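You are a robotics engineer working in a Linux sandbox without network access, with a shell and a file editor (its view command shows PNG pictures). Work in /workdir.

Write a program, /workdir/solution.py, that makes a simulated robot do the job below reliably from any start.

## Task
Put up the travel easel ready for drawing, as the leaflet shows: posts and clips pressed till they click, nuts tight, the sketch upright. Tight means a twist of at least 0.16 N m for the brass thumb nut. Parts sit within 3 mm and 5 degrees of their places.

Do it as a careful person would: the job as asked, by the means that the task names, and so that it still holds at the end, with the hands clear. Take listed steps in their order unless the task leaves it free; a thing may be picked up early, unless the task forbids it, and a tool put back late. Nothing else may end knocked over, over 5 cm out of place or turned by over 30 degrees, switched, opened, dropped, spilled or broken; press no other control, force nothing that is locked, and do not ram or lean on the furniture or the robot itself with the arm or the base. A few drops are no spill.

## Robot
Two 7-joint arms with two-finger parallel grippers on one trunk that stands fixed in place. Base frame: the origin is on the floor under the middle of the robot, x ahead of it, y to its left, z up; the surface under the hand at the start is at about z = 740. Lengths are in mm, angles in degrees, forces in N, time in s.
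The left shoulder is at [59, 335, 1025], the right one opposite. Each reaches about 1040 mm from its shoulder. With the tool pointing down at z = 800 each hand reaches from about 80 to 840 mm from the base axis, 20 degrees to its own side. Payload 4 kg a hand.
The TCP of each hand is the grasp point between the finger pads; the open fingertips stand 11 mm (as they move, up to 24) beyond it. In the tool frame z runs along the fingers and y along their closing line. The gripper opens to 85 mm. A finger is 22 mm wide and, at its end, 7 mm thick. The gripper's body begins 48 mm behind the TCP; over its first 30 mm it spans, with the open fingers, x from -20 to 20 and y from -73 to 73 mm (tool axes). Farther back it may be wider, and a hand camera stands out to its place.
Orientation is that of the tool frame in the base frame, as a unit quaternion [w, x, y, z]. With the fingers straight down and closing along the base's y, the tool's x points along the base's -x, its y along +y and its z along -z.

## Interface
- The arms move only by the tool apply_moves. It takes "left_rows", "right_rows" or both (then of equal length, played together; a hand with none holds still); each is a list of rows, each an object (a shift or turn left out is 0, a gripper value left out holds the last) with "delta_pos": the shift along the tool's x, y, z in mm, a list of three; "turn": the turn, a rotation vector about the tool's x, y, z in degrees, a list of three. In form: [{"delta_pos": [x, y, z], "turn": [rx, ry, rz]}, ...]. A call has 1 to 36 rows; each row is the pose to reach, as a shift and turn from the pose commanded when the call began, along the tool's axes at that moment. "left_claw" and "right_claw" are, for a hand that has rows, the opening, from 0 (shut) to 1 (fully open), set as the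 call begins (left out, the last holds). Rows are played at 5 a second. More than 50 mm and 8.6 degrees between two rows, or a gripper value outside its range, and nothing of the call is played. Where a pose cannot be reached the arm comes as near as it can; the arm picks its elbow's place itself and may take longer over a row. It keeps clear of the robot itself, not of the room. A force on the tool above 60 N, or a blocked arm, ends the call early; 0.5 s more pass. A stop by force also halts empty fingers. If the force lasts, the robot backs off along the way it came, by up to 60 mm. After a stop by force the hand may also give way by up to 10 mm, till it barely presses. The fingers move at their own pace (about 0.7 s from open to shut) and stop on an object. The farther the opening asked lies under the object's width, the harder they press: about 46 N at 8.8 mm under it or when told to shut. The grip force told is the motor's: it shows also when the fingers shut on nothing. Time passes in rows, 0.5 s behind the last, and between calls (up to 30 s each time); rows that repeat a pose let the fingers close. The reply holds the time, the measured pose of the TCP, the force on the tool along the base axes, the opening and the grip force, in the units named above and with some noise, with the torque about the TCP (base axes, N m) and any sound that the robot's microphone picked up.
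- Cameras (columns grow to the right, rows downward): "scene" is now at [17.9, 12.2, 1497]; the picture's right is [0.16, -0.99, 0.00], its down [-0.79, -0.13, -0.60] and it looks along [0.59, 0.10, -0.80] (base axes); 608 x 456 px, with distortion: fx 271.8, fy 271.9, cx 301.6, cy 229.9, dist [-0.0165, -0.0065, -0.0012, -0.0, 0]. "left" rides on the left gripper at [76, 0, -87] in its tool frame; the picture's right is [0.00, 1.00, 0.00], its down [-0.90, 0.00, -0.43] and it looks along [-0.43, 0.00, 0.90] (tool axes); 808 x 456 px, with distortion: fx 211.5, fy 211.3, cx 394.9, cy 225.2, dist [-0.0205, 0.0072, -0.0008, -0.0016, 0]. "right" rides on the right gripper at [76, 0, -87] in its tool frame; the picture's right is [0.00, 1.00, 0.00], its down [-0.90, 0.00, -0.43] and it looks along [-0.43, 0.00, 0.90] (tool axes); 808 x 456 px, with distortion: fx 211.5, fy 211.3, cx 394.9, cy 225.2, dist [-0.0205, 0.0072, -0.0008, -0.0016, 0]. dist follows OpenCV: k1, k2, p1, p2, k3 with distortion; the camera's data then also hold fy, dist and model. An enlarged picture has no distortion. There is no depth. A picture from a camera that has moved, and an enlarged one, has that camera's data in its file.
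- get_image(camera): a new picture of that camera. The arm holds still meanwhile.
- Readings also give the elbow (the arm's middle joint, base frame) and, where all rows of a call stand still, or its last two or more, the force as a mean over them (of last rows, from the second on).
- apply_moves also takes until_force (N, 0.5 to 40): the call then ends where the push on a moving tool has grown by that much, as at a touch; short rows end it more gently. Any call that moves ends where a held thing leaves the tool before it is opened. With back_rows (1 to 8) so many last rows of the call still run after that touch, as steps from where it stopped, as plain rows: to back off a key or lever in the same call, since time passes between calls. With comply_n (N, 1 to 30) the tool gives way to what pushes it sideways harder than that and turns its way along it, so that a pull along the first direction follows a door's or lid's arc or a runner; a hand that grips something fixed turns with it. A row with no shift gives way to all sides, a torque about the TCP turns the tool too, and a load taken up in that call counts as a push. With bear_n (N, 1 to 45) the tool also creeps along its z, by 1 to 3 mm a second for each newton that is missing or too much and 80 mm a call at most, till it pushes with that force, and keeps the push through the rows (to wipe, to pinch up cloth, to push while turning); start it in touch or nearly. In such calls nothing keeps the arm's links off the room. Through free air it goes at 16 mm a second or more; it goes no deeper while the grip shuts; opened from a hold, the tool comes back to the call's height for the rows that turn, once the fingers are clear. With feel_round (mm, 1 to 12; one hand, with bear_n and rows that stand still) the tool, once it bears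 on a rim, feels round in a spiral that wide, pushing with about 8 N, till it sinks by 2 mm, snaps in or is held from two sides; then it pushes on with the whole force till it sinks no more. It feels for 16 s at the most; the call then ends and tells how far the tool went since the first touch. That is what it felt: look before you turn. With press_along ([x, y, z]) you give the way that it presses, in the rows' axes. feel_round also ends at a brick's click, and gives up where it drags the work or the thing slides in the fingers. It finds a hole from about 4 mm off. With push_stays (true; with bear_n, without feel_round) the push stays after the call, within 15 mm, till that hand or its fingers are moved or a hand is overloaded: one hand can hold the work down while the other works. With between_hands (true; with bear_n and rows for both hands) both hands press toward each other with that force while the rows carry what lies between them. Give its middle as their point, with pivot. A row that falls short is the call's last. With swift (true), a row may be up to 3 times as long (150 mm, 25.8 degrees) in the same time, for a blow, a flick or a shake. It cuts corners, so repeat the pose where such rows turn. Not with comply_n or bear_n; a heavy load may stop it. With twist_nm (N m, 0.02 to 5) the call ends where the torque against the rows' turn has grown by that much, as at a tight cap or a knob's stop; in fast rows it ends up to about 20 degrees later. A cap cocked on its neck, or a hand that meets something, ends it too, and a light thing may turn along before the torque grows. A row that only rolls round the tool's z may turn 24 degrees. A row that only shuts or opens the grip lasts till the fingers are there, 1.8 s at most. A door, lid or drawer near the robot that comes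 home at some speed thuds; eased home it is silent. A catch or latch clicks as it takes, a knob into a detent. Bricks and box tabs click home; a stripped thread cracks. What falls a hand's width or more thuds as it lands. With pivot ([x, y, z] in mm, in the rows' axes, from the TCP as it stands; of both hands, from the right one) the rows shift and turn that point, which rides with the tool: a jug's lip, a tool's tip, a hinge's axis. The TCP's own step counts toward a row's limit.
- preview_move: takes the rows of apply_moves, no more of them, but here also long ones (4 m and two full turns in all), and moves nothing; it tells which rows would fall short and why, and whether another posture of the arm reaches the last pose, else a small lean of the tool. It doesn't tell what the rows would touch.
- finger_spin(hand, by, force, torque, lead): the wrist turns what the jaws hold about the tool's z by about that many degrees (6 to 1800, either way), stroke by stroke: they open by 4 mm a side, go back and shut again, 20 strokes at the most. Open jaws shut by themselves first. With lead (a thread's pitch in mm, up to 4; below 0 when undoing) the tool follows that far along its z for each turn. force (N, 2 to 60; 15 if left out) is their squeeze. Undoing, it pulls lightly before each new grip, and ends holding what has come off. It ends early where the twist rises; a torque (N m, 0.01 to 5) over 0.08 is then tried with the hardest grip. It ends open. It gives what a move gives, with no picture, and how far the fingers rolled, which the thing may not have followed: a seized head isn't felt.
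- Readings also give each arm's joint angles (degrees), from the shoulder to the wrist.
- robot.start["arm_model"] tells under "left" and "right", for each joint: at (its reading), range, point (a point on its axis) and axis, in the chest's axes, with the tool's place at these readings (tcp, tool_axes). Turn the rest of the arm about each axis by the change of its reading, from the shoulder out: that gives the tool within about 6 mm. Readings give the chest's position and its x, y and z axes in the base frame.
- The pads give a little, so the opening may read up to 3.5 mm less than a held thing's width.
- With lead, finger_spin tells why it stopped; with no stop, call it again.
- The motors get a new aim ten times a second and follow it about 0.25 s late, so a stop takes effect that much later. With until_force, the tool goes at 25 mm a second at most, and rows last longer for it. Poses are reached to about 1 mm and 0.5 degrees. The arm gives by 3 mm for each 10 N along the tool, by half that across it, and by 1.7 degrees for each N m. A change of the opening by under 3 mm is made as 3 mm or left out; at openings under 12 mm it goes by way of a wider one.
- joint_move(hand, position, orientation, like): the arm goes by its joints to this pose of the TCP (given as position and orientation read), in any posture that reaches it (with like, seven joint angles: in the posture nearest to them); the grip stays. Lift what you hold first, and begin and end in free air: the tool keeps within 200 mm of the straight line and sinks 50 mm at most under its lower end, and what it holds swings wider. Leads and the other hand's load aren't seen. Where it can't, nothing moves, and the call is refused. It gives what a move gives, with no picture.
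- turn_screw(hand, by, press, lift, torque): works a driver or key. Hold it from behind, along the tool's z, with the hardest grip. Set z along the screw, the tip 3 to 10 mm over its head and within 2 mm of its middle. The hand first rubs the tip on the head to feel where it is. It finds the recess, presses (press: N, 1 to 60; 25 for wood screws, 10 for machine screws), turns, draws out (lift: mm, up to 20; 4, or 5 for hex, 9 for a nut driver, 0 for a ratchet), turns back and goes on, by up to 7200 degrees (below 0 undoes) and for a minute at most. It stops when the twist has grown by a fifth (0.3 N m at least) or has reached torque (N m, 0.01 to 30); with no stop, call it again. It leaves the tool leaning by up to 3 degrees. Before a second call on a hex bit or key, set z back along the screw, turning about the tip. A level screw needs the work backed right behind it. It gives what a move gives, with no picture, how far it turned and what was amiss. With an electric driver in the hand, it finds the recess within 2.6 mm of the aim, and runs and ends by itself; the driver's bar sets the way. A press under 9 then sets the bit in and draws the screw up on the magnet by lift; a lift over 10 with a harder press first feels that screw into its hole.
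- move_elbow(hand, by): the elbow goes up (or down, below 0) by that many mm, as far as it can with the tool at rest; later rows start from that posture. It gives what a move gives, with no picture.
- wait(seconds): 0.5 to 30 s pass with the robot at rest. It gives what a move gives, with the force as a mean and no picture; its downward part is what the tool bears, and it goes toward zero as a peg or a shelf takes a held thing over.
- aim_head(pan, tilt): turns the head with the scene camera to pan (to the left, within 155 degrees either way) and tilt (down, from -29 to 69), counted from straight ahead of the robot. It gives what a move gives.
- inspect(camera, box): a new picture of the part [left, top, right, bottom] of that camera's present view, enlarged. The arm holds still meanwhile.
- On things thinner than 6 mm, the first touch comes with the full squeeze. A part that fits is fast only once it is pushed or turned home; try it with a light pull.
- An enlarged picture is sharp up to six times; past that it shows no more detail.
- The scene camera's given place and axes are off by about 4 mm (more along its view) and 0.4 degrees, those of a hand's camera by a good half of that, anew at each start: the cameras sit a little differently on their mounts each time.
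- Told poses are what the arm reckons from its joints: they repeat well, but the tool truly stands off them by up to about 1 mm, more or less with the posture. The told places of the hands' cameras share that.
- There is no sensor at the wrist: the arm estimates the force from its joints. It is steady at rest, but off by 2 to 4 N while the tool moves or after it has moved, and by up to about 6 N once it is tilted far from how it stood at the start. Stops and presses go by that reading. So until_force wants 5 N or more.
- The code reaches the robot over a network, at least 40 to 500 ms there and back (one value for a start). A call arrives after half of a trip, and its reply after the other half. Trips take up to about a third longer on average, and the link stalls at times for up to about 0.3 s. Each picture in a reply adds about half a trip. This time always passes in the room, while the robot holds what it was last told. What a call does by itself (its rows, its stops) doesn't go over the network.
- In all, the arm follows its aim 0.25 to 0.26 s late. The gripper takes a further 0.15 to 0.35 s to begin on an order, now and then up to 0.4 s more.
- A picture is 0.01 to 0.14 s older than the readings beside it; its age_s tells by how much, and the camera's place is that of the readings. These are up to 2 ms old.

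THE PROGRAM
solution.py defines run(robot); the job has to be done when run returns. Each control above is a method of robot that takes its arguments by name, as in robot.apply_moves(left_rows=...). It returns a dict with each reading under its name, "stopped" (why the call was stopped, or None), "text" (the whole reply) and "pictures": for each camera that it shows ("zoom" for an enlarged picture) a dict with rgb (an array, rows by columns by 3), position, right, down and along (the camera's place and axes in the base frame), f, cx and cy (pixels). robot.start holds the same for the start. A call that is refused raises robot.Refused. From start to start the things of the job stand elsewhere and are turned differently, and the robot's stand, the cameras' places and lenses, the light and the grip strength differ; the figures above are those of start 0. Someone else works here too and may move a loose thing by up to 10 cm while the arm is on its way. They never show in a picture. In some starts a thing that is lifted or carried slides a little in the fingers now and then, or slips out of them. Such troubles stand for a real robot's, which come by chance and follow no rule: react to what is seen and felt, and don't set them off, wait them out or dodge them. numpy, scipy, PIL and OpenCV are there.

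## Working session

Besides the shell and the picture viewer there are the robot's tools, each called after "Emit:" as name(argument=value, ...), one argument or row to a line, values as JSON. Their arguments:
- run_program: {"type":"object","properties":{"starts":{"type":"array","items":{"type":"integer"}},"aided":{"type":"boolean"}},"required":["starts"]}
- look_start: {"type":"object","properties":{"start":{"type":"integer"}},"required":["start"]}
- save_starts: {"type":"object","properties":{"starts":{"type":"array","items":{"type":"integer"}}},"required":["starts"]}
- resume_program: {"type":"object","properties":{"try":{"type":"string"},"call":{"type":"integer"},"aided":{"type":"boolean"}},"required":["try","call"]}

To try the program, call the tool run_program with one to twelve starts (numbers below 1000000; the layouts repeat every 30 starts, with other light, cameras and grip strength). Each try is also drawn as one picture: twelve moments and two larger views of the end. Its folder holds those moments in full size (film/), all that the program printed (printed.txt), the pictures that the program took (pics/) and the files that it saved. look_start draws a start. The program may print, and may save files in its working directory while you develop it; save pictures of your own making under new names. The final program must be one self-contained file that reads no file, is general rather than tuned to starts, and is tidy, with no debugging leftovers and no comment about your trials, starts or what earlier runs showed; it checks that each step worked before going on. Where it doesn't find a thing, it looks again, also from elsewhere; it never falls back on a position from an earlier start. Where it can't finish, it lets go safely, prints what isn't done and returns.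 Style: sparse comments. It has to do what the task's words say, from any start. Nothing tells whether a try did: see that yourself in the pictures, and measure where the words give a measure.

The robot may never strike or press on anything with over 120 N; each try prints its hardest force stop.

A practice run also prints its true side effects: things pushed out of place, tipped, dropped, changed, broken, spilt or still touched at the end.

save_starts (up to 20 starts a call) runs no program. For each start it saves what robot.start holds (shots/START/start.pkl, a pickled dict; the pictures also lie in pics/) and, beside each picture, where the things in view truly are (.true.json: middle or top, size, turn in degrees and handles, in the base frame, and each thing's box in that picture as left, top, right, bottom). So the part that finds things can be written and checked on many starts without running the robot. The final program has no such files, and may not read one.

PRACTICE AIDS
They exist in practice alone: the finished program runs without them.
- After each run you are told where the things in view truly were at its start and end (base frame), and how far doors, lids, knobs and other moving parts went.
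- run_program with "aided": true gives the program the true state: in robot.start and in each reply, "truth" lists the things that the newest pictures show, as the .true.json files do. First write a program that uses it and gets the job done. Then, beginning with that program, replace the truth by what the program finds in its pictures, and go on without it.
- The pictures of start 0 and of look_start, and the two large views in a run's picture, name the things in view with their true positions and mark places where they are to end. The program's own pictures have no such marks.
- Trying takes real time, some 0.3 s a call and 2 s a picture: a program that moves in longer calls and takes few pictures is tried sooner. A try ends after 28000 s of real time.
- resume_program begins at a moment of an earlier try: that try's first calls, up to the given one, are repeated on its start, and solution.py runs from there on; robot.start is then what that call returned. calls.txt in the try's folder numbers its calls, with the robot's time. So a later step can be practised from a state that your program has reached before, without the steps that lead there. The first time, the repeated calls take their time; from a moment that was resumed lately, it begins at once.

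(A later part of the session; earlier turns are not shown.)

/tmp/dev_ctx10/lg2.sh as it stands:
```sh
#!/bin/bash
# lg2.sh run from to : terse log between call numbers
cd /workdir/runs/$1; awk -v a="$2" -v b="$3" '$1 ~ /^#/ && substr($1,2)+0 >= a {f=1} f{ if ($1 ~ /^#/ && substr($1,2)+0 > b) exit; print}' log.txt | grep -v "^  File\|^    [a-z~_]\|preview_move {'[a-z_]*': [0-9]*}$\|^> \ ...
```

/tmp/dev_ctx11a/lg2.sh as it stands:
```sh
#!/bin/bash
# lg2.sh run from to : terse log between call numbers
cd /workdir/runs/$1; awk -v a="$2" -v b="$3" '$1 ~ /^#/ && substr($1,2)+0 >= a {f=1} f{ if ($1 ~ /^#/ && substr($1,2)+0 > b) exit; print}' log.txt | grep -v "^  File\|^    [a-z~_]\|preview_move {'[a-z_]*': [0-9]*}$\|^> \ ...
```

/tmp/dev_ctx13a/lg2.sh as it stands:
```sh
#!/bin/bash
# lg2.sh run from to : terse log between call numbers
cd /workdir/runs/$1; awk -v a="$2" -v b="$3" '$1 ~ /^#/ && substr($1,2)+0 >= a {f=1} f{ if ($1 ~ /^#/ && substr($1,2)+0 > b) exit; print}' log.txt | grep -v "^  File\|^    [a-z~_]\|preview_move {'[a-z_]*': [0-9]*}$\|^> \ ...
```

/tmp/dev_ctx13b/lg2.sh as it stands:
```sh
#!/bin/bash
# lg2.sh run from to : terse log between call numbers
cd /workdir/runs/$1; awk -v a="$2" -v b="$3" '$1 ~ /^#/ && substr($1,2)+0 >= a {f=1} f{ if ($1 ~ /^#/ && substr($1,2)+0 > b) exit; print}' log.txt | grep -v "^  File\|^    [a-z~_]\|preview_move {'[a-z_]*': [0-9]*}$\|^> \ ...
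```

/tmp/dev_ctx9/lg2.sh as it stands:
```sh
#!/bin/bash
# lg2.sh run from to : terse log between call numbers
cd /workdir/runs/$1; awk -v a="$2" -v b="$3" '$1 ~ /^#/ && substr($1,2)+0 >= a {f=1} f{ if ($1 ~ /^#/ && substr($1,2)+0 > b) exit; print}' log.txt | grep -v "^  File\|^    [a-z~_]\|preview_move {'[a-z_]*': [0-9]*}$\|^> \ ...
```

```bash
cd /workdir/dev; sed -n 470,535p ../runs/033_start190/log.txt | grep -v "preview_move" | cut -c1-420
```

```text
> measure_load right 
     fits 1.00/0.92
     held [-2.1  0.  27.4] r[ 127.3 -126.9   -0.2]
> measure_easel   
     fits 1.00/0.87
     easel [580.4  95.9 739.4] r[  0.   0. -98.]
   #235 apply_moves {'right_rows': 2} t430 p[506.4,220.2,864.5] F[1.7,0.2,1.4] w22.0 g39.0 j[69,58,22,53,4,60,-99]
   #236 apply_moves {'right_rows': 9, 'until_force': 8} t432 p[510.6,220.4,857.5] F[-2.9,-1.9,4.2] w22.0 g38.5 j[68,59,22,52,4,60,-98]
     feel left 2.6
> let_go right
   #237 apply_moves {'right_rows': 1, 'right_claw': 0.38} t434 p[510.5,220.4,857.6] F[-0.1,-0.4,1.2] w32.3 g0.2 j[68,59,22,52,4,60,-98]
   #238 apply_moves {'right_rows': 6} t435 p[482.5,224.3,919.5] F[-0.6,0.7,0.1] w32.3 g0.0 j[71,54,22,51,5,67,-98]
> check the left nut right
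> measure_easel  
     fits 0.83/0.95 0.82/0.95 0.35/0.94 0.51/0.97 0.82/0.95 0.58/0.97
     easel [580.7  96.4 739.5] r[  0.    0.1 -98.2]
     fits 0.83/0.95 0.82/0.95 0.35/0.94 0.51/0.97 0.82/0.95 0.58/0.97 1.00/0.96
     check the left nut off 2.7 [-0.5 -1.1  3.2  0.2 -0.3 -0. ] 1.0 0.96
> fasten_nut the left nut
   #241 apply_moves {'right_rows': 6, 'right_claw': 1.0} t438 p[481.2,226.6,915.1] F[-0.6,0.1,1.2] w85.1 g0.1 j[69,54,17,50,11,68,-72]
   #242 apply_moves {'right_rows': 3, 'right_claw': 0.4} t439 p[499.5,224.0,875.5] F[-1.0,-1.0,0.6] w34.6 g0.0 j[68,57,16,52,10,62,-72]
   #243 apply_moves {'right_rows': 12, 'until_force': 9} t442 p[509.9,223.0,852.6] F[1.1,-0.6,2.8] w34.6 g0.1 j[67,59,16,52,10,61,-72]
     feel left 0.1
   #244 finger_spin {'hand': 'right', 'by': 1800, 'lead': 1, 'torque': 0.22} t503 p[510.5,222.3,850.6] F[-0.1,-0.4,0.4] w35.7 g0.0 j[75,62,39,53,-12,60,-161] | fingers rolled: 820.0 / strokes: 6
   #245 finger_spin {'hand': 'right', 'by': 1800, 'lead': 1, 'torque': 0.22} t536 p[507.4,225.0,850.8] F[0.6,0.8,1.2] w35.7 g0.0 j[72,61,30,53,-3,59,-123] STOP the force on the tool passed its limit at 60 N (the readings are from after the stop); the commanded pose is now the measured one | stops so far: 1, the hardest at 60 N / stopped: the force on the tool passed its limit at 60 N (the readings are from after the 
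   #246 apply_moves {'right_rows': 6} t538 p[477.6,228.5,913.5] F[0.4,0.6,-2.2] w35.7 g0.1 j[75,56,31,52,-2,66,-124] | stops so far: 1, the hardest at 60 N
> check the left nut right
> measure_easel  
     fits 0.92/0.94
     easel [580.6  95.2 739.6] r[  0.1   0.  -98.1]
     fits 0.92/0.94 1.00/0.93
     check the left nut off 1.1 [-0.1 -0.3  1.6  0.3 -0.  -0.1] 1.0 0.93
! attempt: it is not fast
> attempt the left nut 
> check the left nut
> send_home right
   #249 apply_moves {'right_rows': 21, 'right_claw': 1.0} t543 p[473.5,-408.7,1005.6] F[0.6,0.1,1.3] w85.1 g0.0 j[10,14,27,99,-8,63,-2] | stops so far: 1, the hardest at 60 N
   #250 apply_moves {'right_rows': 8, 'right_claw': 1.0} t545 p[399.4,-568.8,1030.5] F[-1.1,0.9,1.3] w85.1 g0.1 j[-10,17,33,92,-9,74,36] | stops so far: 1, the hardest at 60 N
   #251 joint_move {'hand': 'right', 'position': [400.0, -570.0, 1030.0], 'orientation': [-0.0, 1.0, -0.08, -0.0], 'like': [-35, 20, 0, 88, 0, 72, 26]} t548 p[399.9,-569.8,1029.6] F[0.6,0.1,0.3] w85.1 g0.1 j[-34,16,2,91,0,73,27] | stops so far: 1, the hardest at 60 N
   #253 apply_moves {'left_rows': 15, 'left_claw': 1.0} t551 p[519.7,206.9,912.8] F[-0.9,0.4,-0.4] w85.1 g0.1 j[-18,34,-35,95,5,53,75] | stops so far: 1, the hardest at 60 N
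> measure_easel  
     fits 0.91/0.92
     easel [582.   93.3 740.8] r[  0.1  -0.2 -98. ]
     fits 0.91/0.92 0.91/0.97
     check the left nut off 1.6 [-0.4 -0.9  1.3  0.3 -0.3  0. ] 0.91 0.97
> fasten_nut the left nut
> send_home left
   #256 apply_moves {'left_rows': 15, 'left_claw': 1.0} t555 p[399.0,569.6,1031.0] F[0.3,0.1,-0.1] w85.1 g0.1 j[-38,16,-4,91,1,74,25] | stops so far: 1, the hardest at 60 N
   #258 apply_moves {'right_rows': 21, 'right_claw': 1.0} t560 p[457.6,-2.7,950.0] F[0.3,0.9,0.7] w85.1 g0.1 j[40,27,-13,94,26,54,-73] | stops so far: 1, the hardest at 60 N
   #259 apply_moves {'right_rows': 2} t561 p[458.5,-2.9,947.9] F[0.7,0.1,-0.1] w85.1 g0.0 j[40,27,-12,94,27,52,-74] | stops so far: 1, the hardest at 60 N
   #260 apply_moves {'right_rows': 8, 'right_claw': 1.0} t563 p[483.6,223.8,916.0] F[-0.1,-0.5,1.1] w85.1 g0.0 j[60,54,-7,50,31,70,-81] | stops so far: 1, the hardest at 60 N
   #261 apply_moves {'right_rows': 3, 'right_claw': 0.4} t565 p[500.1,219.9,874.1] F[0.4,1.1,0.2] w34.6 g0.1 j[58,57,-8,53,34,66,-83] | stops so far: 1, the hardest at 60 N
   #262 apply_moves {'right_rows': 12, 'until_force': 9} t568 p[512.1,219.8,851.4] F[-0.5,0.4,1.4] w34.6 g0.0 j[58,59,-8,52,34,64,-83] | stops so far: 1, the hardest at 60 N
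     feel left -0.4
   #263 finger_spin {'hand': 'right', 'by': 1800, 'lead': 1, 'torque': 0.22} t629 p[511.0,221.7,849.9] F[0.1,-0.9,1.0] w34.6 g0.0 j[74,62,38,52,-13,61,-171] | stops so far: 1, the hardest at 60 N / fingers rolled: 830.0 / strokes: 6
   #264 finger_spin {'hand': 'right', 'by': 1800, 'lead': 1, 'torque': 0.22} t656 p[511.6,220.0,849.4] F[0.2,0.3,1.0] w34.6 g0.1 j[69,60,25,52,1,60,-109] STOP the twist at the wrist rose to the torque asked for | stops so far: 1, the hardest at 60 N / fingers rolled: 149.0 / strokes: 3 / stopped: the twist at the wrist rose to the torque asked for
   #265 apply_moves {'right_rows': 6} t658 p[483.5,224.3,913.2] F[-0.1,1.2,0.4] w34.6 g0.0 j[72,55,26,51,2,67,-110] | stops so far: 1, the hardest at 60 N
> check the left nut right
> measure_easel  
     fits 0.98/0.89
     easel [580.6  95.1 739.5] r[  0.1   0.1 -98. ]
```

```bash
cd /workdir/dev; for r in ../runs/03[0-3]_start*; do grep -h "finger_spin" $r/log.txt | awk -v r=$(basename $r) '{match($0,/j\[[-0-9,]*\]/); j=substr($0,RSTART,RLENGTH); match($0,/rolled: [0-9.-]*/); ro=substr($0,RSTART+8,RLENGTH-8); match($0,/strokes: [0-9]*/); st=substr($0,RSTART+9,RLENGTH-9); s=""; if (index($0,"passed its limit")) s="FORCE"; else if (index($0,"rose to")) s="T"; else if (index($0,"STOP")) s="OTHER"; printf "%s %s %s/%s %s | ", $1, j, ro, st, s} END{print r}'; done | cut -c1-420
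```

```text
030_start157
#289 j[92,58,45,65,-17,56,-169] 800.0/5  | #290 j[90,58,42,65,-14,55,-161] 890.0/6  | #291 j[80,53,17,65,12,54,-72] 474.0/5 T | #443 j[99,40,54,114,-23,26,-158] 840.0/6  | #444 j[97,39,50,114,-18,26,-143] 700.0/5  | #445 j[67,31,6,112,41,31,-64] 634.0/6 T | 030_start158
030_start159
#228 j[74,62,40,52,-14,62,-168] 800.0/5  | #229 j[75,62,41,53,-14,61,-169] 900.0/6  | #230 j[66,59,15,53,12,60,-58] 451.0/5 T | #266 j[22,40,-39,107,71,43,153] 850.0/6  | #267 j[21,41,-40,106,70,45,154] 900.0/6  | #268 j[42,34,-8,106,47,29,6] 413.0/5 T | 030_start160
#256 j[86,57,51,74,-26,49,-172] 910.0/6  | #257 j[86,57,51,74,-27,49,-171] 900.0/6  | #258 j[68,50,11,72,19,48,-33] 361.0/5 T | #281 j[28,43,-40,101,67,52,154] 980.0/6  | #282 j[28,43,-40,100,67,52,156] 900.0/6  | #283 j[38,39,-22,100,55,43,63] 310.0/4 T | 030_start161
030_start162
#254 j[90,55,52,79,-24,50,-172] 840.0/6  | #255 j[90,55,53,80,-25,49,-171] 900.0/6  | #256 j[71,46,13,79,18,48,-45] 438.0/5 T | #277 j[33,42,-42,104,68,51,155] 980.0/6  | #278 j[33,42,-42,104,68,51,155] 900.0/6  | #279 j[45,37,-22,104,56,41,51] 284.0/4 T | 030_start163
#219 j[86,61,35,53,-7,61,-167] 820.0/6  | #220 j[87,61,37,53,-9,62,-166] 900.0/6  | #221 j[78,59,12,53,16,62,-56] 464.0/5 T | #238 j[94,40,45,107,-12,29,-158] 830.0/6  | #239 j[96,42,49,107,-17,30,-155] 720.0/5  | #240 j[67,34,3,106,39,35,-45] 610.0/6 T | 030_start164
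#264 j[91,62,38,51,-9,66,-161] 780.0/5  | #265 j[90,62,35,51,-8,65,-162] 900.0/6  | #266 j[82,60,13,50,14,66,-64] 476.0/5 T | #285 j[98,38,41,107,-2,32,-135] 790.0/5  | #286 j[92,36,31,107,10,32,-136] 710.0/5  | #287 j[75,34,6,106,35,37,-53] 664.0/6 T | 030_start165
030_start166
#275 j[73,64,30,43,-4,64,-154] 810.0/6  | #276 j[74,64,33,44,-8,63,-162] 910.0/6  | #277 j[66,63,10,44,16,64,-39] 464.0/5 T | #293 j[90,52,64,99,-44,40,-168] 870.0/6  | #294 j[90,53,66,99,-46,41,-166] 900.0/6  | #295 j[69,39,26,98,8,31,-46] 412.0/5 T | 030_start167
#200 j[87,54,57,87,-35,43,-168] 860.0/6  | #201 j[88,55,59,88,-37,43,-168] 900.0/6  | #202 j[66,44,16,86,17,38,-34] 413.0/5 T | #223 j[37,50,-37,83,62,58,163] 980.0/6  | #224 j[37,50,-36,83,62,57,154] 890.0/6  | #225 j[45,46,-20,83,49,50,70] 310.0/4 T | 030_start168
#225 j[94,46,47,96,-17,36,-149] 820.0/6  | #226 j[89,44,37,96,-4,35,-141] 700.0/5  | #227 j[65,39,-1,96,40,40,-60] 639.0/6 T | #263 j[42,46,-39,94,64,59,158] 990.0/6  | #264 j[41,46,-40,94,64,59,159] 900.0/6  | #265 j[52,41,-19,94,48,48,46] 284.0/4 T | 031_start169
#222 j[83,56,50,74,-32,46,-174] 840.0/6  | #223 j[84,56,50,75,-32,44,-165] 890.0/6  | #224 j[68,50,16,74,10,41,-48] 438.0/5 T | #270 j[26,48,-37,88,62,58,157] 860.0/6  | #271 j[27,48,-36,88,63,57,157] 900.0/6  | #272 j[47,42,-1,89,35,42,0] 413.0/5 T | 031_start170
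#231 j[91,53,52,85,-26,45,-163] 840.0/6  | #232 j[92,53,53,85,-27,46,-162] 900.0/6  | #233 j[70,44,10,84,22,43,-31] 413.0/5 T | #299 j[36,43,-38,99,65,54,152] 860.0/6  | #300 j[35,44,-41,99,67,55,162] 910.0/6  | #301 j[51,38,-14,99,48,42,27] 373.0/5 T | 031_start171
#219 j[94,52,37,77,-5,50,-151] 800.0/5  | #220 j[90,50,29,77,4,50,-137] 700.0/5  | #221 j[70,48,-8,76,38,57,-56] 654.0/6 T | #241 j[34,37,-47,118,71,53,155] 1000.0/6  | #242 j[35,37,-46,118,70,53,156] 900.0/6  | #243 j[48,31,-25,118,60,41,32] 284.0/4 T | 031_start172
#222 j[91,56,39,68,-10,53,-162] 820.0/6  | #223 j[92,56,41,68,-13,53,-160] 900.0/6  | #224 j[76,51,6,68,23,54,-35] 439.0/5 T | #258 j[28,35,-44,119,71,49,158] 880.0/6  | #259 j[28,35,-44,119,72,50,157] 900.0/6  | #260 j[44,29,-19,120,62,36,16] 373.0/5 T | 031_start173
031_start174
#284 j[90,51,27,72,4,52,-154] 800.0/5  | #285 j[91,51,27,72,4,52,-154] 720.0/5  | #286 j[74,50,-5,71,34,57,-61] 644.0/6 T | #303 j[106,37,54,120,-20,24,-153] 950.0/6  | #304 j[102,35,48,120,-10,22,-142] 700.0/5  | #305 j[83,29,20,119,33,25,-137] 516.0/5 T | 031_start175
#271 j[89,40,23,95,14,39,-142] 780.0/5  | #272 j[91,41,27,95,9,39,-158] 740.0/5  | #273 j[65,40,-15,94,46,50,-62] 644.0/6 T | #293 j[43,42,-46,106,68,60,155] 1000.0/6  | #294 j[43,42,-45,106,67,59,156] 900.0/6  | #295 j[59,35,-19,107,53,46,20] 270.0/4 T | 031_start176
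#211 j[80,64,34,45,-8,63,-162] 820.0/6  | #212 j[81,64,34,46,-9,63,-162] 900.0/6  | #213 j[72,62,8,45,18,64,-32] 436.0/5 T | #244 j[92,48,56,99,-34,36,-155] 850.0/6  | #245 j[91,47,52,100,-29,33,-160] 720.0/5  | #246 j[69,38,16,100,22,30,-38] 593.0/6 T | 031_start177
#223 j[-33,33,-45,124,78,22,160] 860.0/6  | #224 j[-30,32,-42,124,80,20,158] 900.0/6  | #225 j[-8,26,-10,125,29,5,31] 414.0/5 T | #243 j[84,54,58,88,-36,43,-169] 860.0/6  | #244 j[85,55,59,88,-38,44,-168] 900.0/6  | #245 j[62,43,14,87,18,38,-28] 413.0/5 T | 032_start178
#231 j[91,59,56,74,-26,56,-175] 840.0/6  | #232 j[92,59,57,74,-28,55,-175] 900.0/6  | #233 j[73,50,15,74,18,52,-41] 413.0/5 T | #249 j[97,38,59,121,-27,25,-156] 840.0/6  | #250 j[97,38,59,121,-28,25,-146] 710.0/5  | #251 j[65,27,13,121,38,26,-77] 635.0/6 T | 032_start179
#200 j[-25,33,-43,122,78,23,158] 950.0/6  | #201 j[-24,33,-42,122,78,23,158] 900.0/6  | #202 j[-11,28,-23,123,64,12,77] 304.0/4 T | #221 j[86,54,62,93,-42,42,-172] 870.0/6  | #222 j[86,55,64,93,-44,44,-171] 900.0/6  | #223 j[64,42,21,92,13,35,-32] 413.0/5 T | 032_start180
#217 j[70,62,36,52,-15,54,-162] 810.0/6  | #218 j[71,62,37,51,-17,55,-161] 900.0/6  | #219 j[61,60,9,50,12,55,-40] 450.0/5 T | #240 j[20,46,-36,91,64,51,156] 970.0/6  | #241 j[19,46,-37,91,64,51,157] 900.0/6  | #242 j[28,42,-21,91,51,43,77] 310.0/4 T | 032_start181
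#283 j[90,54,61,92,-41,42,-172] 870.0/6  | #284 j[90,55,62,93,-43,41,-170] 900.0/6  | #285 j[67,42,17,92,16,34,-33] 412.0/5 T | #311 j[78,39,64,125,-68,26,-156] 880.0/6  | #312 j[78,39,64,125,-69,26,-156] 900.0/6  | #313 j[60,29,36,125,-29,10,-64] 388.0/5 T | 032_start182
#240 j[84,59,49,68,-25,52,-173] 850.0/6  | #241 j[84,59,49,67,-25,52,-174] 900.0/6  | #242 j[65,51,7,69,22,48,-23] 410.0/5 T | #321 j[87,47,65,111,-56,34,-162] 890.0/6  | #322 j[87,48,67,110,-58,35,-161] 900.0/6  | #323 j[68,35,32,110,-5,20,-52] 373.0/5 T | 032_start183
#288 j[94,42,35,97,3,38,-154] 800.0/5  | #289 j[89,40,27,97,11,38,-151] 710.0/5  | #290 j[77,38,7,97,31,42,-65] 652.0/7 T | #311 j[44,44,-44,103,68,60,160] 1000.0/6  | #312 j[44,44,-44,102,67,59,161] 900.0/6  | #313 j[57,37,-21,103,53,47,35] 259.0/4 T | 032_start184
#257 j[91,61,45,60,-18,60,-171] 830.0/6  | #258 j[91,61,44,60,-16,59,-172] 900.0/6  | #259 j[78,56,13,59,16,59,-55] 439.0/5 T | #275 j[91,36,39,111,1,27,-152] 810.0/6  | #276 j[95,38,46,111,-11,27,-162] 740.0/5  | #277 j[72,32,11,110,34,31,-72] 644.0/6 T | 032_start185
#213 j[90,54,43,74,-13,52,-162] 820.0/6  | #214 j[91,55,45,74,-15,52,-161] 900.0/6  | #215 j[75,49,10,73,22,53,-44] 439.0/5 T | #238 j[32,37,-42,114,72,49,154] 990.0/6  | #239 j[32,38,-42,114,71,49,155] 900.0/6  | #240 j[46,32,-22,114,61,38,38] 285.0/4 T | 032_start186
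#252 j[92,51,52,89,-27,41,-158] 810.0/6  | #253 j[92,52,53,88,-28,42,-157] 900.0/6  | #254 j[77,44,25,87,6,39,-71] 464.0/5 T | #270 j[91,42,70,125,-64,29,-158] 900.0/6  | #271 j[91,44,71,125,-67,30,-156] 900.0/6  | #272 j[71,29,36,124,-4,12,-42] 360.0/5 T | 033_start187
#225 j[90,58,43,63,-15,58,-171] 830.0/6  | #226 j[92,59,44,64,-15,57,-172] 900.0/6  | #227 j[77,54,11,63,19,57,-48] 438.0/5 T | #250 j[27,34,-44,121,72,48,159] 1000.0/6  | #251 j[27,34,-43,120,73,48,159] 900.0/6  | #252 j[40,30,-25,122,67,38,45] 284.0/4 T | 033_start188
#238 j[19,34,-37,118,70,45,154] 990.0/6  | #239 j[18,34,-38,117,70,45,155] 900.0/6  | #240 j[30,30,-20,118,60,36,52] 284.0/4 T | #258 j[41,53,-33,74,58,64,159] 860.0/6  | #259 j[42,53,-33,75,59,64,158] 900.0/6  | #260 j[55,48,-7,75,37,53,28] 373.0/5 T | 033_start189
#244 j[75,62,39,53,-12,60,-161] 820.0/6  | #245 j[72,61,30,53,-3,59,-123] 360.0/3 FORCE | #263 j[74,62,38,52,-13,61,-171] 830.0/6  | #264 j[69,60,25,52,1,60,-109] 149.0/3 T | #300 j[21,41,-41,106,70,45,154] 970.0/6  | #301 j[22,40,-40,106,71,44,153] 900.0/6  | #302 j[34,36,-21,106,59,35,54] 310.0/4 T | 033_start190
#271 j[86,57,50,73,-25,49,-174] 820.0/6  | #272 j[87,57,51,73,-27,49,-173] 900.0/6  | #273 j[72,50,19,72,11,47,-62] 439.0/5 T | #293 j[28,43,-39,101,67,51,155] 860.0/6  | #294 j[28,43,-39,101,68,52,155] 900.0/6  | #295 j[51,36,-3,102,42,34,-12] 412.0/5 T | 033_start191
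033_start192
#245 j[93,58,60,81,-32,51,-175] 850.0/6  | #246 j[92,57,58,81,-31,50,-176] 900.0/6  | #247 j[73,46,16,80,16,46,-46] 413.0/5 T | #267 j[35,42,-41,104,69,52,152] 980.0/6  | #268 j[34,42,-41,103,68,52,154] 900.0/6  | #269 j[47,36,-20,104,55,40,41] 270.0/4 T | 033_start193
#243 j[86,61,36,53,-9,62,-166] 790.0/5  | #244 j[87,62,38,54,-10,61,-166] 900.0/6  | #245 j[79,59,16,54,13,61,-71] 490.0/5 T | #284 j[96,41,50,108,-20,29,-130] 840.0/6  | #285 j[88,37,37,108,0,26,-129] 700.0/5  | #286 j[59,34,-6,107,46,36,-24] 619.0/6 T | 033_start194
#238 j[93,62,42,54,-13,63,-168] 820.0/6  | #239 j[92,62,40,54,-11,63,-170] 900.0/6  | #240 j[82,59,10,52,18,64,-49] 439.0/5 T | #257 j[98,38,40,109,0,30,-156] 810.0/6  | #258 j[100,39,44,108,-7,31,-140] 890.0/6  | #259 j[68,33,-3,107,42,39,-66] 463.0/5 T | 033_start195
#212 j[78,58,46,67,-24,50,-169] 850.0/6  | #213 j[78,59,47,66,-25,51,-168] 900.0/6  | #214 j[62,53,9,65,17,50,-31] 413.0/5 T | #296 j[79,48,62,106,-57,34,-168] 900.0/6  | #297 j[80,50,65,106,-59,36,-167] 900.0/6  | #298 j[59,36,27,106,-3,21,-46] 361.0/5 T | 033_start196
```

```bash
cd /workdir/dev; cat /tmp/t194.py; ./lg2.sh 033_start194 345 420 210 j | head -120
```

```text
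exec(open('/tmp/pre.py').read())
run='033_start194'
print([n for n in looks(run) if 345<n<365])
ims=[]
seat=STEPS[12]
for n in (357,360):
    w,hand,v=at(run,n)
    t=max([t for t in w.table.things if t.kind=='clip' and t.pose is not None],key=lambda t:t.pose[2,3])
    home=w.easel.pose@seat.place; t.pose=home
    w.measure_easel(v,t.middle); home=w.easel.pose@seat.place
    axes=home@shift(*t.shape.middle); others=w.table.others(t); give=(2,2,2,1.5,1.5,1.5)
    f=wide_fit(t.shape,home,v,others,give,(9,13,7,0,0,6),axes)
    print(n,f.support,(inv(home)@f.pose)[:3,3],rotvec(inv(home)@f.pose))
    ims.append(crop(v,carry(home,(0,-6,0)),40,520,[(t.shape,f.pose)]))
    for dy in (6,9.5,12):
        g=Fit(t.shape,home@shift(y=dy),v,others,(2,2,2,4,2,2),axes@shift(y=dy))
        print('   ',dy,round(g.support,2),(inv(home)@g.pose)[:3,3],rotvec(inv(home)@g.pose))
    ims.append(resid(v,t.shape,g.pose,others,2,pad=60))
tile(ims,1600)
#345 {L5} p[364.7,-182.1,813.0] F[0.4,0.8,0.8] w40.1 g46.4 j[23,74,-47,54,3,76,106]
fits 1.00/0.91 0.46/0.86 0.48/0.86 0.23/0.64 0.26/0.78 0.47/0.87 0.26/0.84 0.30/0.86 0.39/0.93 0.31/0.86 0.27/0.92 0.40/0.93 0.27/0.54 0.59/0.90
took True [ 4.1 -0.  22.3] r[-35.2  35.2 -84.6]
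#347 {L21} p[530.8,123.5,988.6] F[-0.9,0.2,1.3] w40.1 g46.0 j[10,50,-17,47,-3,106,19]
#348 {L10} p[599.1,245.5,929.8] F[-1.1,1.2,1.1] w40.1 g45.7 j[6,54,-3,46,-1,100,-10]
> aim left the left clip
fits 0.68/0.98 1.00/0.97 0.75/0.89 0.56/0.82
held [ 0.3  0.2 27.2] r[-30.5  30.4 -86. ]
fits 0.67/0.71 0.72/0.72 0.37/0.73 0.42/0.72 0.71/0.71 0.38/0.76
easel [471.7 178.6 740.2] r[  0.    0.1 -88.3]
#350 {L2} p[600.9,247.5,936.0] F[-0.4,1.3,0.7] w40.1 g45.7 j[6,48,-3,55,0,91,-10]
> aim left the left clip
fits 0.96/0.98
held [-0.2  0.1 27.7] r[-30.4  30.2 -86. ]
fits 0.88/0.62 0.86/0.62 0.52/0.63 0.56/0.63 0.88/0.62 0.56/0.63
easel [471.6 179.1 740.2] r[  0.1  -0.  -88.4]
#352 {L2} p[585.4,246.8,926.8] F[1.1,1.2,1.5] w40.1 g46.4 j[6,46,-3,60,0,87,-11]
#353 {L15, until_force: 8} p[567.5,247.2,918.6] F[1.0,0.9,2.4] w40.1 g45.6 j[6,44,-3,66,0,83,-11]
feel left 0.1
> aim left the left clip
fits 1.00/0.98
held [-0.4  0.1 28.1] r[-30.4  30.1 -86.1]
fits 0.93/0.75
easel [471.5 179.2 740.1] r[  0.1  -0.  -88.4]
#355 {L1, claw: 0.59} p[567.5,246.9,918.5] F[1.9,1.7,2.1] w49.9 g0.1 j[6,44,-3,66,0,83,-10]
#356 {L6} p[583.6,247.2,987.0] F[0.9,1.9,1.0] w49.9 g0.1 j[6,44,-3,54,0,96,-10]
fits 0.76/0.82 0.76/0.85 0.48/0.77 0.44/0.78 0.75/0.85 0.51/0.79
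easel [471.1 179.2 739.7] r[  0.1  -0.  -88.4]
fits 0.76/0.82 0.76/0.85 0.48/0.77 0.44/0.78 0.75/0.85 0.51/0.79 0.23/0.85 0.23/0.85 0.64/0.97 0.62/1.00 0.54/1.00 0.77/0.94 0.77/0.97
check the left clip off inf [-0.1  0.8  1.3 -3.2  0.2  0.1] 0.77 0.97
! attempt: it is not in its place
> attempt the left clip 
#359 {L14, claw: 1.0} p[540.8,228.9,977.3] F[-0.1,0.6,1.9] w84.7 g0.1 j[-17,31,-32,85,1,65,79]
fits 0.93/0.81
easel [471.  179.4 740. ] r[ -0.    0.  -88.6]
fits 0.93/0.81 0.30/0.81 0.30/0.81 0.71/0.97 0.59/1.00 0.73/0.97 0.71/0.98 0.54/1.00
check the left clip off inf [ 0.3  0.1  2.   0.3 -0.3  0.1] 0.54 1.0
> find_lost 
> survey 
> send_home left
#362 {L15, claw: 1.0} p[400.0,569.4,1029.8] F[0.9,0.4,1.6] w84.7 g0.1 j[-36,16,-1,91,0,74,26]
#363 aim_head {pan: 4, tilt: 53}
#371 {R21, claw: 1.0} p[315.7,-22.2,995.5] F[-0.6,-0.4,0.9] w85.2 g0.1 j[15,16,-20,105,-22,60,37]
#372 {R14, claw: 1.0} p[247.2,447.3,962.8] F[-1.4,0.2,-0.2] w85.2 g0.0 j[53,60,-32,46,-10,51,61]
#373 {R2} p[244.3,446.7,963.9] F[-0.9,0.3,-0.3] w85.2 g0.1 j[53,60,-33,46,-11,51,62]
#377 {R12, claw: 1.0} p[149.7,66.4,972.4] F[-1.3,0.9,0.0] w85.2 g0.0 j[19,27,-50,106,-12,54,92]
> send_home right
#381 {R21, claw: 1.0} p[396.5,-519.7,1026.6] F[0.3,1.9,-0.1] w85.2 g0.1 j[-28,14,2,94,0,75,36]
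#382 {R4, claw: 1.0} p[400.9,-569.5,1029.8] F[0.2,1.6,-0.4] w85.2 g0.1 j[-31,16,6,91,-2,73,28]
#384 {R21, claw: 1.0} p[174.2,5.8,976.8] F[-1.2,-0.6,-0.2] w85.2 g0.1 j[12,20,-46,110,-15,58,86]
#385 {R4, claw: 1.0} p[150.9,66.5,971.0] F[0.2,0.6,0.4] w85.2 g0.0 j[19,27,-50,106,-12,54,92]
#389 {R3, claw: 1.0} p[150.9,66.2,971.1] F[0.0,1.8,-0.6] w85.2 g0.1 j[19,27,-50,106,-12,53,92]
#393 {R3, claw: 1.0} p[150.2,66.4,961.3] F[-0.7,1.4,0.4] w85.2 g0.0 j[20,28,-49,107,-12,52,92]
#396 {R21, claw: 1.0} p[481.1,-283.6,953.6] F[-1.0,1.2,0.8] w85.2 g0.0 j[11,28,4,89,1,74,-12]
#397 {R2} p[478.6,-284.5,956.4] F[0.1,1.6,-0.3] w85.2 g0.1 j[11,27,4,89,2,74,-13]
#398 {R13, claw: 1.0} p[660.7,-478.3,952.5] F[-0.6,0.6,-0.5] w85.2 g0.0 j[6,47,29,58,-6,75,-74]
#401 {R10, claw: 1.0} p[710.3,-167.6,951.7] F[-0.1,-1.0,0.8] w85.2 g0.0 j[25,47,14,55,1,69,-47]
> send_home right
#404 {R15, claw: 1.0} p[399.0,-571.0,1027.8] F[-0.3,0.6,-0.1] w85.2 g0.1 j[-25,16,14,91,-4,73,31]
#405 {R2} p[400.2,-569.8,1029.7] F[-1.3,-0.2,-1.9] w85.2 g0.1 j[-25,16,14,91,-4,74,30]
#407 {L17, claw: 1.0} p[690.2,90.6,952.6] F[0.1,1.1,0.0] w84.7 g0.1 j[7,49,-23,54,8,68,37]
#410 {L9, claw: 1.0} p[689.5,370.6,953.3] F[1.6,1.5,1.3] w84.7 g0.0 j[-22,47,-26,58,5,71,63]
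#413 {L21, claw: 1.0} p[386.3,-348.5,955.8] F[-0.7,1.3,1.6] w84.7 g0.1 j[60,47,-12,59,16,47,-14]
#414 {L2} p[391.3,-348.2,959.6] F[-0.1,1.0,1.3] w84.7 g0.1 j[59,47,-12,60,16,46,-14]
#415 {L4, claw: 1.0} p[359.9,-420.7,960.3] F[0.3,-0.5,0.3] w84.7 g0.0 j[67,55,-10,42,17,54,-17]
#418 {L14, claw: 1.0} p[310.2,-169.4,954.0] F[0.7,-0.2,0.3] w84.7 g0.0 j[34,46,-44,69,15,73,78]
> send_home left
```

```bash
cd /workdir/dev; tail -45 ../runs/033_start194/log.txt | grep -v "^  File\|^    [a-z~_]" | cut -c1-330; cat c_vision.py
```

```text
   #798 apply_moves {'left_rows': 2} t2078 p[589.3,251.1,925.5] F[1.0,-0.2,1.3] w40.1 g46.2 j[4,64,-8,29,1,117,-12]
   #799 apply_moves {'left_rows': 15, 'until_force': 8} t2081 p[580.5,251.1,921.2] F[0.1,0.3,2.1] w40.1 g46.6 j[4,63,-8,33,1,116,-12] STOP stopped in row 11 (left hand): the force on the tool changed by as much as was asked; the commanded pose now lies on the row's line, as far along as the tool got | stopped in row 11 (left han
     feel left 10.3
   #800 apply_moves {'left_rows': 8, 'until_force': 8} t2082 p[579.5,251.1,920.8] F[0.2,1.0,2.1] w40.1 g46.6 j[4,63,-8,33,1,116,-12] STOP stopped in row 5 (left hand): the force on the tool changed by as much as was asked; the commanded pose now lies on the row's line, as far along as the tool got | stopped in row 5 (left hand):
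     feel left 9.3
> aim left the left clip
> measure_load left 
     fits 0.73/0.90 0.80/0.75 0.73/0.90 0.62/0.76 0.75/0.75 0.71/0.90
     held [ 0.3  0.6 29. ] r[-93.2 -92.7  50.8]
> measure_easel   
     fits 0.74/0.80 0.75/0.81 0.59/0.71 0.77/0.80 0.79/0.79 0.49/0.77
     easel [467.1 180.  740.8] r[  0.1   0.  -86.6]
   #802 apply_moves {'left_rows': 5} t2084 p[584.8,251.5,922.6] F[0.4,1.2,1.2] w40.1 g46.5 j[4,65,-8,30,1,118,-12] | left hand out of reach, approached as far as the arm can: row 2 (row 2: joint 6 at its end (1 is at the shoulder); short by 6.0 mm and 0.0 degrees)
   #803 apply_moves {'left_rows': 3} t2085 p[586.6,251.4,923.5] F[0.3,0.7,1.9] w40.1 g46.2 j[4,64,-8,30,1,117,-12] | left hand out of reach, approached as far as the arm can: row 1 (row 1: joint 6 at its end (1 is at the shoulder); short by 8.0 mm and 0.0 degrees)
! attempt: the left hand stopped short: None
> attempt the left clip 
> lay_down left  
   #804 preview_move {'left_rows': 16} | left hand would fall short: row 1, 2 (row 1: joint 6 at its end (1 is at the shoulder); short by 22.0 mm and 0.0 degrees; another posture of the arm reaches the last pose)
   #805 preview_move {'left_rows': 18} | left hand would fall short: row 1, 2, 3, 4 (row 1: joint 6 at its end (1 is at the shoulder); short by 25.0 mm and 0.0 degrees; another posture of the arm reaches the last pose)
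   #806 preview_move {'left_rows': 20} | left hand would fall short: row 1, 2, 3, 4, 5 (row 1: joint 6 at its end (1 is at the shoulder); short by 24.0 mm and 1.0 degrees; another posture of the arm reaches the last pose)
> send_home left
   #807 preview_move {'left_rows': 14} | left hand would fall short: row 1, 2 (row 1: joint 6 at its end (1 is at the shoulder); short by 17.0 mm and 0.0 degrees; another posture of the arm reaches the last pose)
   #808 preview_move {'left_rows': 14} | left hand would fall short: row 1, 2, 3, 4 (row 1: joint 6 at its end (1 is at the shoulder); short by 18.0 mm and 1.0 degrees; another posture of the arm reaches the last pose)
   #809 preview_move {'left_rows': 15} | left hand would fall short: row 1, 2, 3, 4, 5, 6 (row 1: joint 6 at its end (1 is at the shoulder); short by 22.0 mm and 0.0 degrees; another posture of the arm reaches the last pose)
   #810 apply_moves {'left_rows': 9} t2087 p[580.9,252.0,942.8] F[0.2,-0.6,0.1] w40.1 g46.5 j[6,62,-1,31,-4,118,-10] | left hand out of reach, approached as far as the arm can: row 1 (row 1: joint 6 at its end (1 is at the shoulder); short by 9.0 mm and 1.0 degrees)
! send_home: the left hand stopped short: None
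! lay_down: the left hand stopped short: None
! attempt: the left hand stopped short: None
> lay_down left  
   #811 preview_move {'left_rows': 15} | left hand would fall short: row 1 (row 1: joint 6 at its end (1 is at the shoulder); short by 29.0 mm and 1.0 degrees; another posture of the arm reaches the last pose)
   #812 preview_move {'left_rows': 17} | left hand would fall short: row 1, 2, 3 (row 1: joint 6 at its end (1 is at the shoulder); short by 32.0 mm and 1.0 degrees; another posture of the arm reaches the last pose)
   #813 preview_move {'left_rows': 20} | left hand would fall short: row 1, 2, 3, 4, 5 (row 1: joint 6 at its end (1 is at the shoulder); short by 20.0 mm and 1.0 degrees; another posture of the arm reaches the last pose)
> send_home left
   #814 preview_move {'left_rows': 13} | left hand would fall short: row 1, 2 (row 1: joint 6 at its end (1 is at the shoulder); short by 16.0 mm and 0.0 degrees; another posture of the arm reaches the last pose)
   #815 preview_move {'left_rows': 14} | left hand would fall short: row 1, 2, 3, 4 (row 1: joint 6 at its end (1 is at the shoulder); short by 22.0 mm and 0.0 degrees; another posture of the arm reaches the last pose)
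   #816 preview_move {'left_rows': 14} | left hand would fall short: row 1, 2, 3, 4, 5 (row 1: joint 6 at its end (1 is at the shoulder); short by 21.0 mm and 1.0 degrees; another posture of the arm reaches the last pose)
   #817 apply_moves {'left_rows': 8} t2089 p[575.7,253.1,956.0] F[0.9,-0.6,1.2] w40.1 g46.9 j[4,60,-9,33,2,117,-13] | left hand out of reach, approached as far as the arm can: row 1 (row 1: joint 6 at its end (1 is at the shoulder); short by 15.0 mm and 0.0 degrees)
! send_home: the left hand stopped short: None
! lay_down: the left hand stopped short: None
> send_home left
   #818 preview_move {'left_rows': 12} | left hand would fall short: row 1 (row 1: joint 6 at its end (1 is at the shoulder); short by 18.0 mm and 0.0 degrees; another posture of the arm reaches the last pose)
   #819 preview_move {'left_rows': 13} | left hand would fall short: row 1, 2, 3 (row 1: joint 6 at its end (1 is at the shoulder); short by 29.0 mm and 0.0 degrees; another posture of the arm reaches the last pose)
   #820 preview_move {'left_rows': 13} | left hand would fall short: row 1, 2, 3, 4 (row 1: joint 6 at its end (1 is at the shoulder); short by 31.0 mm and 0.0 degrees; another posture of the arm reaches the last pose)
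   #821 apply_moves {'left_rows': 8} t2090 p[572.6,254.0,968.1] F[1.6,-0.5,2.8] w40.1 g46.5 j[2,59,-13,34,4,118,-14] | left hand out of reach, approached as far as the arm can: row 1 (row 1: joint 6 at its end (1 is at the shoulder); short by 15.0 mm and 1.0 degrees)
! send_home: the left hand stopped short: None


# ---------------------------------------------------------------- seeing

def ramp(x, low, high):
    return np.clip((x - low) / (high - low), 0, 1)


class View:
    """An enlarged picture, with its camera's pose and the colour of the table top in it."""

    def __init__(self, picture, place, grey):
        self.place, self.f, self.grey = place, picture['f'], np.float32(grey)
        self.centre = np.array([picture['cx'], picture['cy']])
        self.size = np.array(picture['rgb'].shape[1::-1])
        self.image = cv2.GaussianBlur(picture['rgb'].astype(np.float32), (0, 0), 0.8) / self.grey
        self.blockers = []

    def project(self, points):
        c = (points - self.place[:3, 3]) @ self.place[:3, :3]
        depth = np.maximum(c[..., 2], 1)
        return self.centre + self.f * c[..., :2] / depth[..., None], depth

    def inside(self, uv, rim=3):
        return ((uv > rim) & (uv < self.size - 1 - rim)).all(-1)

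    def rays(self, uv):
        return np.c_[(uv - self.centre) / self.f, np.ones(len(uv))] @ self.place[:3, :3].T

    @staticmethod
    def read(image, uv):
        flat = np.float32(uv).reshape(-1, 2)
        grid = np.resize(flat, (len(flat) // 1000 + 1, 1000, 2))
        values = cv2.remap(image, grid, None, cv2.INTER_LINEAR, borderMode=cv2.BORDER_REPLICATE)
        return values.reshape(-1, *image.shape[2:])[:len(flat)].reshape(*uv.shape[:-1], *image.shape[2:])

    def tints(self):
        """For each tint, how much every pixel looks like it."""
        red, yellow = (np.log((self.image[..., k] + 0.04) / (self.image[..., k + 1] + 0.04)) for k in (0, 1))
        light = self.image.mean(2)
        warm = ramp(red + yellow + 0.3 * np.minimum(light, 1), 0.43, 0.56) * ramp(light, 0.1, 0.2)
        ruddy = red - 0.68 * yellow
        plain = ramp(np.abs(red) + np.abs(yellow), 0.3, 0.18)
        bare = plain * ramp(light, 0.6, 0.75) * ramp(light, 1.6, 1.4)
        ground = (cv2.blur(bare * light, (201, 201)) + 0.02) / (cv2.blur(bare, (201, 201)) + 0.02)
        black = ramp(self.image.max(2) / ground, 0.62, 0.46)
        golden = ramp(yellow - 1.3 * np.abs(red), 0.2, 0.4) * ramp(yellow + 0.2 * ramp(light, 1.1, 1.4), 0.45, 0.65)
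        glare = ramp(self.image[..., 1] * self.grey[1] + 30 * ramp(yellow, 0, 0.1), 238, 252) * ramp(red, 0.13, 0.08)
        return {
            'wood': warm * np.maximum(ramp(ruddy, -0.05, 0.02), ramp(self.image[..., 0] * self.grey[0], 240, 252)),
            'pale': warm * ramp(ruddy, 0.08, 0.01) * ramp(yellow, 0.95, 0.7),
            'brass': np.maximum(golden, 0.7 * glare),
            'blue': ramp(-red - yellow, 0.25, 0.45) * ramp(-yellow, 0.05, 0.15),
            'green': ramp(-red, 0.15, 0.3) * ramp(yellow, -0.05, 0.05),
            'black': black,
            'sepia': ramp(light / ground, 0.7, 0.5) * ramp(red, 0.12, 0.3),
            'white': plain * ramp(light, 0.6, 1.5),
            'clutter': 1 - plain * (1 - black) * ramp(light, 1.5, 1.3),
        }

    def grain(self):
        """The edges in the picture, as vectors of up to unit length at twice their angle."""
        light = self.image.mean(2)
        sums = np.zeros((3, *light.shape), np.float32)
        for k in range(3):
            u, v = (cv2.Sobel(1.6 * self.image[..., k] - 0.6 * light, -1, *order) / (8 * light + 2.8)
                    for order in ((1, 0), (0, 1)))
            for total, term in zip(sums, (u * u - v * v, 2 * u * v, u * u + v * v)):
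                total += term
        return np.dstack(sums[:2] / (sums[2] + 1e-3))

    def seen(self, points, things):
        """Which points lie in the picture and behind none of the things (shape, pose, swell)."""
        free = self.inside(self.project(points)[0])
        eye = self.place[:3, 3]
        rays = unit(points - eye)
        for shape, T, swell in [*things, *self.blockers]:
            to = carry(T, shape.middle) - eye
            near = free & (to @ to - (rays @ to) ** 2 < (shape.radius + 5) ** 2)
            if near.any():
                back = inv(T)
                free[near] = ~shape.hides(carry(back, eye), carry(back, points[near]), swell)
        return free


def camera_pose(picture):
    return frame(picture['position'], picture['down'], picture['along'])


def table_grey(picture):
    """The commonest colour on the table top."""
    view = View(picture, camera_pose(picture), (1, 1, 1))
    uv = view.project(box(range(320, 800, 16), range(-450, 500, 16), (TABLE,)))[0]
    colours = view.read(view.image, uv[view.inside(uv)]) + 1
    logs = np.log(colours)
    traits = np.c_[np.diff(logs) / 0.05, logs[:, 1] / 0.2]
    likeness = np.exp(-((traits[:, None] - traits) ** 2).sum(2))
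    alike = colours[likeness[likeness.sum(1).argmax()] > 0.1]
    return alike.mean(0) * np.percentile(alike[:, 1], 70) / alike[:, 1].mean()


def stitch(pictures):
    """One picture from enlarged ones that a camera took from the same place."""
    f = pictures[0]['f']
    spans = np.array([[(np.array(corner) - (p['cx'], p['cy'])) * f / p['f']
                       for corner in ((0, 0), p['rgb'].shape[1::-1])] for p in pictures])
    low, high = spans.min((0, 1)), spans.max((0, 1))
    rgb = np.zeros((*(high - low).astype(int)[::-1], 3), np.uint8)
    for p, span in zip(pictures, spans):
        cv2.warpAffine(p['rgb'], np.c_[np.eye(2) * f / p['f'], span[0] - low], rgb.shape[1::-1], rgb,
                       borderMode=cv2.BORDER_TRANSPARENT)
    return dict(pictures[0], rgb=rgb, cx=-low[0], cy=-low[1])


def visible_edges(view, shape, T, others):
    """Rows of shape.edges that the view shows, which are outline, their inward side and their spacing."""
    rows = shape.edges
    to_eye = unit(carry(inv(T), view.place[:3, 3]) - rows[:, :3])
    first, second = (to_eye * rows[:, 6:9]).sum(1), (to_eye * rows[:, 9:12]).sum(1)
    rim = rows[:, 12] < 0
    outline = ~rim & (first * second < 0)
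    crease = ~rim & (np.minimum(first, second) > 0.12) & ((rows[:, 6:9] * rows[:, 9:12]).sum(1) < 0.5)
    facing = np.flatnonzero(outline | crease | rim & (first > 0.15))
    facing = facing[view.inside(view.project(carry(T, rows[facing, :3]))[0])]
    length = np.cumsum(np.linalg.norm(np.cross(to_eye[facing], rows[facing, 3:6]), axis=1))
    for most in (700, 2400):
        thinning = max(len(facing) / most, 1)
        keep = facing[np.diff(np.floor(length / thinning), prepend=-1) > 0]
        keep = keep[view.seen(carry(T, rows[keep, :3]), [(shape, T, -0.15), *others])]
        if len(keep) > 130 or thinning < 1.5:
            break
    inward = np.where((first < second)[:, None], -rows[:, 6:9], -rows[:, 9:12])
    return rows[keep], outline[keep], inward[keep], shape.step * thinning


def find_edges(view, shape, T, others, reach):
    """Looks across each visible edge for its trace in the picture, up to reach mm away.

    Gives the points, the planes through the camera in which they are seen, their weights,
    the size of a pixel there, whether they are outline, and their spacing.
    """
    rows, outline, inward, spacing = visible_edges(view, shape, T, others)
    if len(rows) < 4:
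        return np.zeros((0, 3)), np.zeros((0, 4)), *np.zeros((3, 0)), 0
    points = carry(T, rows[:, :3])
    uv, depth = view.project(points)
    along = unit(view.project(points + rows[:, 3:6] @ T[:3, :3].T)[0] - uv)
    across = along[:, ::-1] * [1, -1]
    across[((view.project(points + inward @ T[:3, :3].T)[0] - uv) * across).sum(1) > 0] *= -1
    span = np.clip(reach * view.f / depth, 3.0, 45)
    k = np.arange(-int(span.max()) - 3, int(span.max()) + 4)
    line = uv[:, None] + k[:, None] * across[:, None]
    colour = sum(view.read(view.image, line + side * along[:, None]) for side in (-1.5, 0, 1.5)) / 3
    change = np.gradient(colour, axis=1)
    light = change.mean(2, keepdims=True)
    contrast = np.sqrt(light[..., 0] ** 2 + 2.5 * ((change - light) ** 2).sum(2))
    strength = contrast / (colour.mean(2) + 0.35)
    own = np.zeros_like(contrast)
    for solid in np.unique(rows[outline, 12]).astype(int):
        if shape.tints[solid]:
            mine = outline & (rows[:, 12] == solid)
            own[mine] = view.read(view.tints[shape.tints[solid]], line[mine])
    leaving = np.clip(np.roll(own, 3, 1) - np.roll(own, -3, 1), 0, 1)
    peak = (contrast >= np.roll(contrast, 1, 1)) & (contrast > np.roll(contrast, -1, 1))
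    peak &= (strength > 0.012) & (np.abs(k) <= span[:, None])
    merit = peak * np.sqrt(np.minimum(strength, 0.08)) * (1 + 2.5 * leaving) * np.exp(-(k / span[:, None]) ** 2)
    n, best = np.arange(len(rows)), merit.argmax(1).clip(1, len(k) - 2)
    before, at, after = (contrast[n, best + d] for d in (-1, 0, 1))
    offset = k[best] + np.clip(0.5 * (before - after) / np.minimum(before - 2 * at + after, -1e-9), -0.5, 0.5)
    trace = uv + offset[:, None] * across
    normal = unit(np.cross(view.rays(trace), view.rays(trace + across[:, ::-1] * [1, -1])))
    weight = (merit.max(1) > 0) * np.where(outline | (rows[:, 12] < 0), 1.0, 0.35)
    return rows[:, :3], np.c_[normal, -normal @ view.place[:3, 3]], weight, depth / view.f, outline, spacing


def sweep(view, shape, T, others, spans, axes, count=3):
    """The poses round T at which the view's edges run most like the shape's; spans as a fit's give."""
    rows = visible_edges(view, shape, T, others)[0]
    if len(rows) < 8:
        return []
    rows = rows[::len(rows) // 160 + 1]
    points = carry(T, rows[:, :3])
    uv, depth = view.project(points)
    u, v = unit(view.project(points + rows[:, 3:6] @ T[:3, :3].T)[0] - uv).T
    points = carry(inv(axes), points)
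    steps = np.repeat([1.5, np.degrees(1.5 / np.linalg.norm(points - points.mean(0), axis=1).max())], 3)
    counts = np.minimum(np.round(np.divide(spans, steps)), [14, 14, 14, 6, 6, 6]).astype(int)
    cells = np.array(list(itertools.product(*(range(-n, n + 1) for n in counts))))
    changes = cells * np.divide(spans, np.maximum(counts, 1))
    grain = cv2.GaussianBlur(view.grain, (0, 0), max(0.8 * view.f / np.median(depth), 0.8))
    runs = np.c_[v * v - u * u, -2 * u * v]
    rarity = (np.maximum(runs @ runs.T, 0) ** 2).sum(1) ** -0.5
    scores, poses = np.zeros(len(cells)), []
    for batch in np.array_split(np.arange(len(cells)), len(cells) // 500 + 1):
        turns = Rotation.from_rotvec(changes[batch, 3:], degrees=True).as_matrix()
        uv = view.project(carry(axes, points @ turns.transpose(0, 2, 1) + changes[batch, None, :3]))[0]
        scores[batch] = np.sqrt(np.maximum((view.read(grain, uv) * runs).sum(2), 0) + 0.02) @ rarity
    for _ in range(count):
        best = scores.argmax()
        poses.append(axes @ pose(changes[best, :3], changes[best, 3:]) @ inv(axes) @ T)
        scores[np.abs(cells - cells[best])[:, :3].max(1) < 3] = 0
    return poses


class Fit:
    """A pose fitted to edges.

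    Support is the share of them that was found where it should be. Evidence is their length,
    less half of those that were missed: it tells between quite different poses of one part.
    """

    def __init__(self, shape, T, view, others=(), give=(5, 5, 5, 5, 5, 5), axes=None, reach=3.0):
        """give: how far the pose may shift along and turn about the axes (a pose; else the room's).

        A seventh unknown lets the outline swell or shrink a little, as blur makes it do.
        """
        axes = shift(*carry(T, shape.middle)) if axes is None else axes
        others = [(s, at, 0.6) for s, at in others]
        start, change = T, np.zeros(7)
        self.support = self.evidence = 0.0
        for search in (reach, reach * 0.7, max(reach * 0.4, 1.5), 1.2, 0.9):
            points, planes, weight, pixel, outline, spacing = find_edges(view, shape, T, others, search)
            if np.count_nonzero(weight) < 8:
                break
            normals = planes[:, :3] @ axes[:3, :3]
            for _ in range(5):
                placed = carry(T, points)
                miss = (placed * planes[:, :3]).sum(1) + planes[:, 3] + change[6] * outline
                scale = np.hypot(search * 0.3, pixel * 0.7)
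                trust = weight / (1 + (miss / scale) ** 2) ** 2 / (0.25 ** 2 + pixel ** 2) * min(40 / weight.sum(), 1)
                J = np.c_[normals, np.radians(np.cross(carry(inv(axes), placed), normals)), outline]
                prior = np.diag(1 / np.square([*give, 0.12]))
                change -= np.linalg.solve(J.T * trust @ J + prior, J.T @ (trust * miss) + prior @ change)
                T = axes @ pose(change[:3], change[3:6]) @ inv(axes) @ start
            close = (weight > 0) & (np.abs(miss) < np.hypot(0.4, 1.2 * pixel))
            counts = np.where(weight == 0.35, 0.35, 1)
            facing = counts[:, None] * (planes[:, :3] @ T[:3, :3]) ** 4
            weakest = ((close @ facing + 1) / (facing.sum(0) + 1)).min()
            self.support = 0.6 * (close @ counts) / counts.sum() + 0.4 * weakest
            self.evidence = spacing * (1.5 * close - 0.5).sum()
        self.pose, self.change = T, change[:6]
        self.tint = tint_match(shape, T, view, others)
        self.score = self.support * self.tint
        self.merit = max(self.evidence, 1) * self.support ** 0.5 * self.tint
        self.good = self.tint > 0.12 and self.support > (0.55 if self.tint > 0.3 else 0.85)


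def tint_match(shape, T, view, others):
    """The share of the shape's visible surface that has its tint."""
    rows = shape.skin(max(2.0, round(shape.radius / 25)))
    points = carry(T, rows[:, :3])
    facing = np.flatnonzero((unit(view.place[:3, 3] - points) * (rows[:, 3:6] @ T[:3, :3].T)).sum(1) > 0.3)
    facing = facing[::len(facing) // 400 + 1]
    facing = facing[view.seen(points[facing], [(shape, T, -0.15), *others])]
    hits = [view.read(view.tints[shape.tints[solid]], view.project(points[facing[rows[facing, 6] == solid]])[0])
            for solid in np.unique(rows[facing, 6]).astype(int) if shape.tints[solid]]
    return float(np.concatenate(hits).mean()) if hits else 0.0
```

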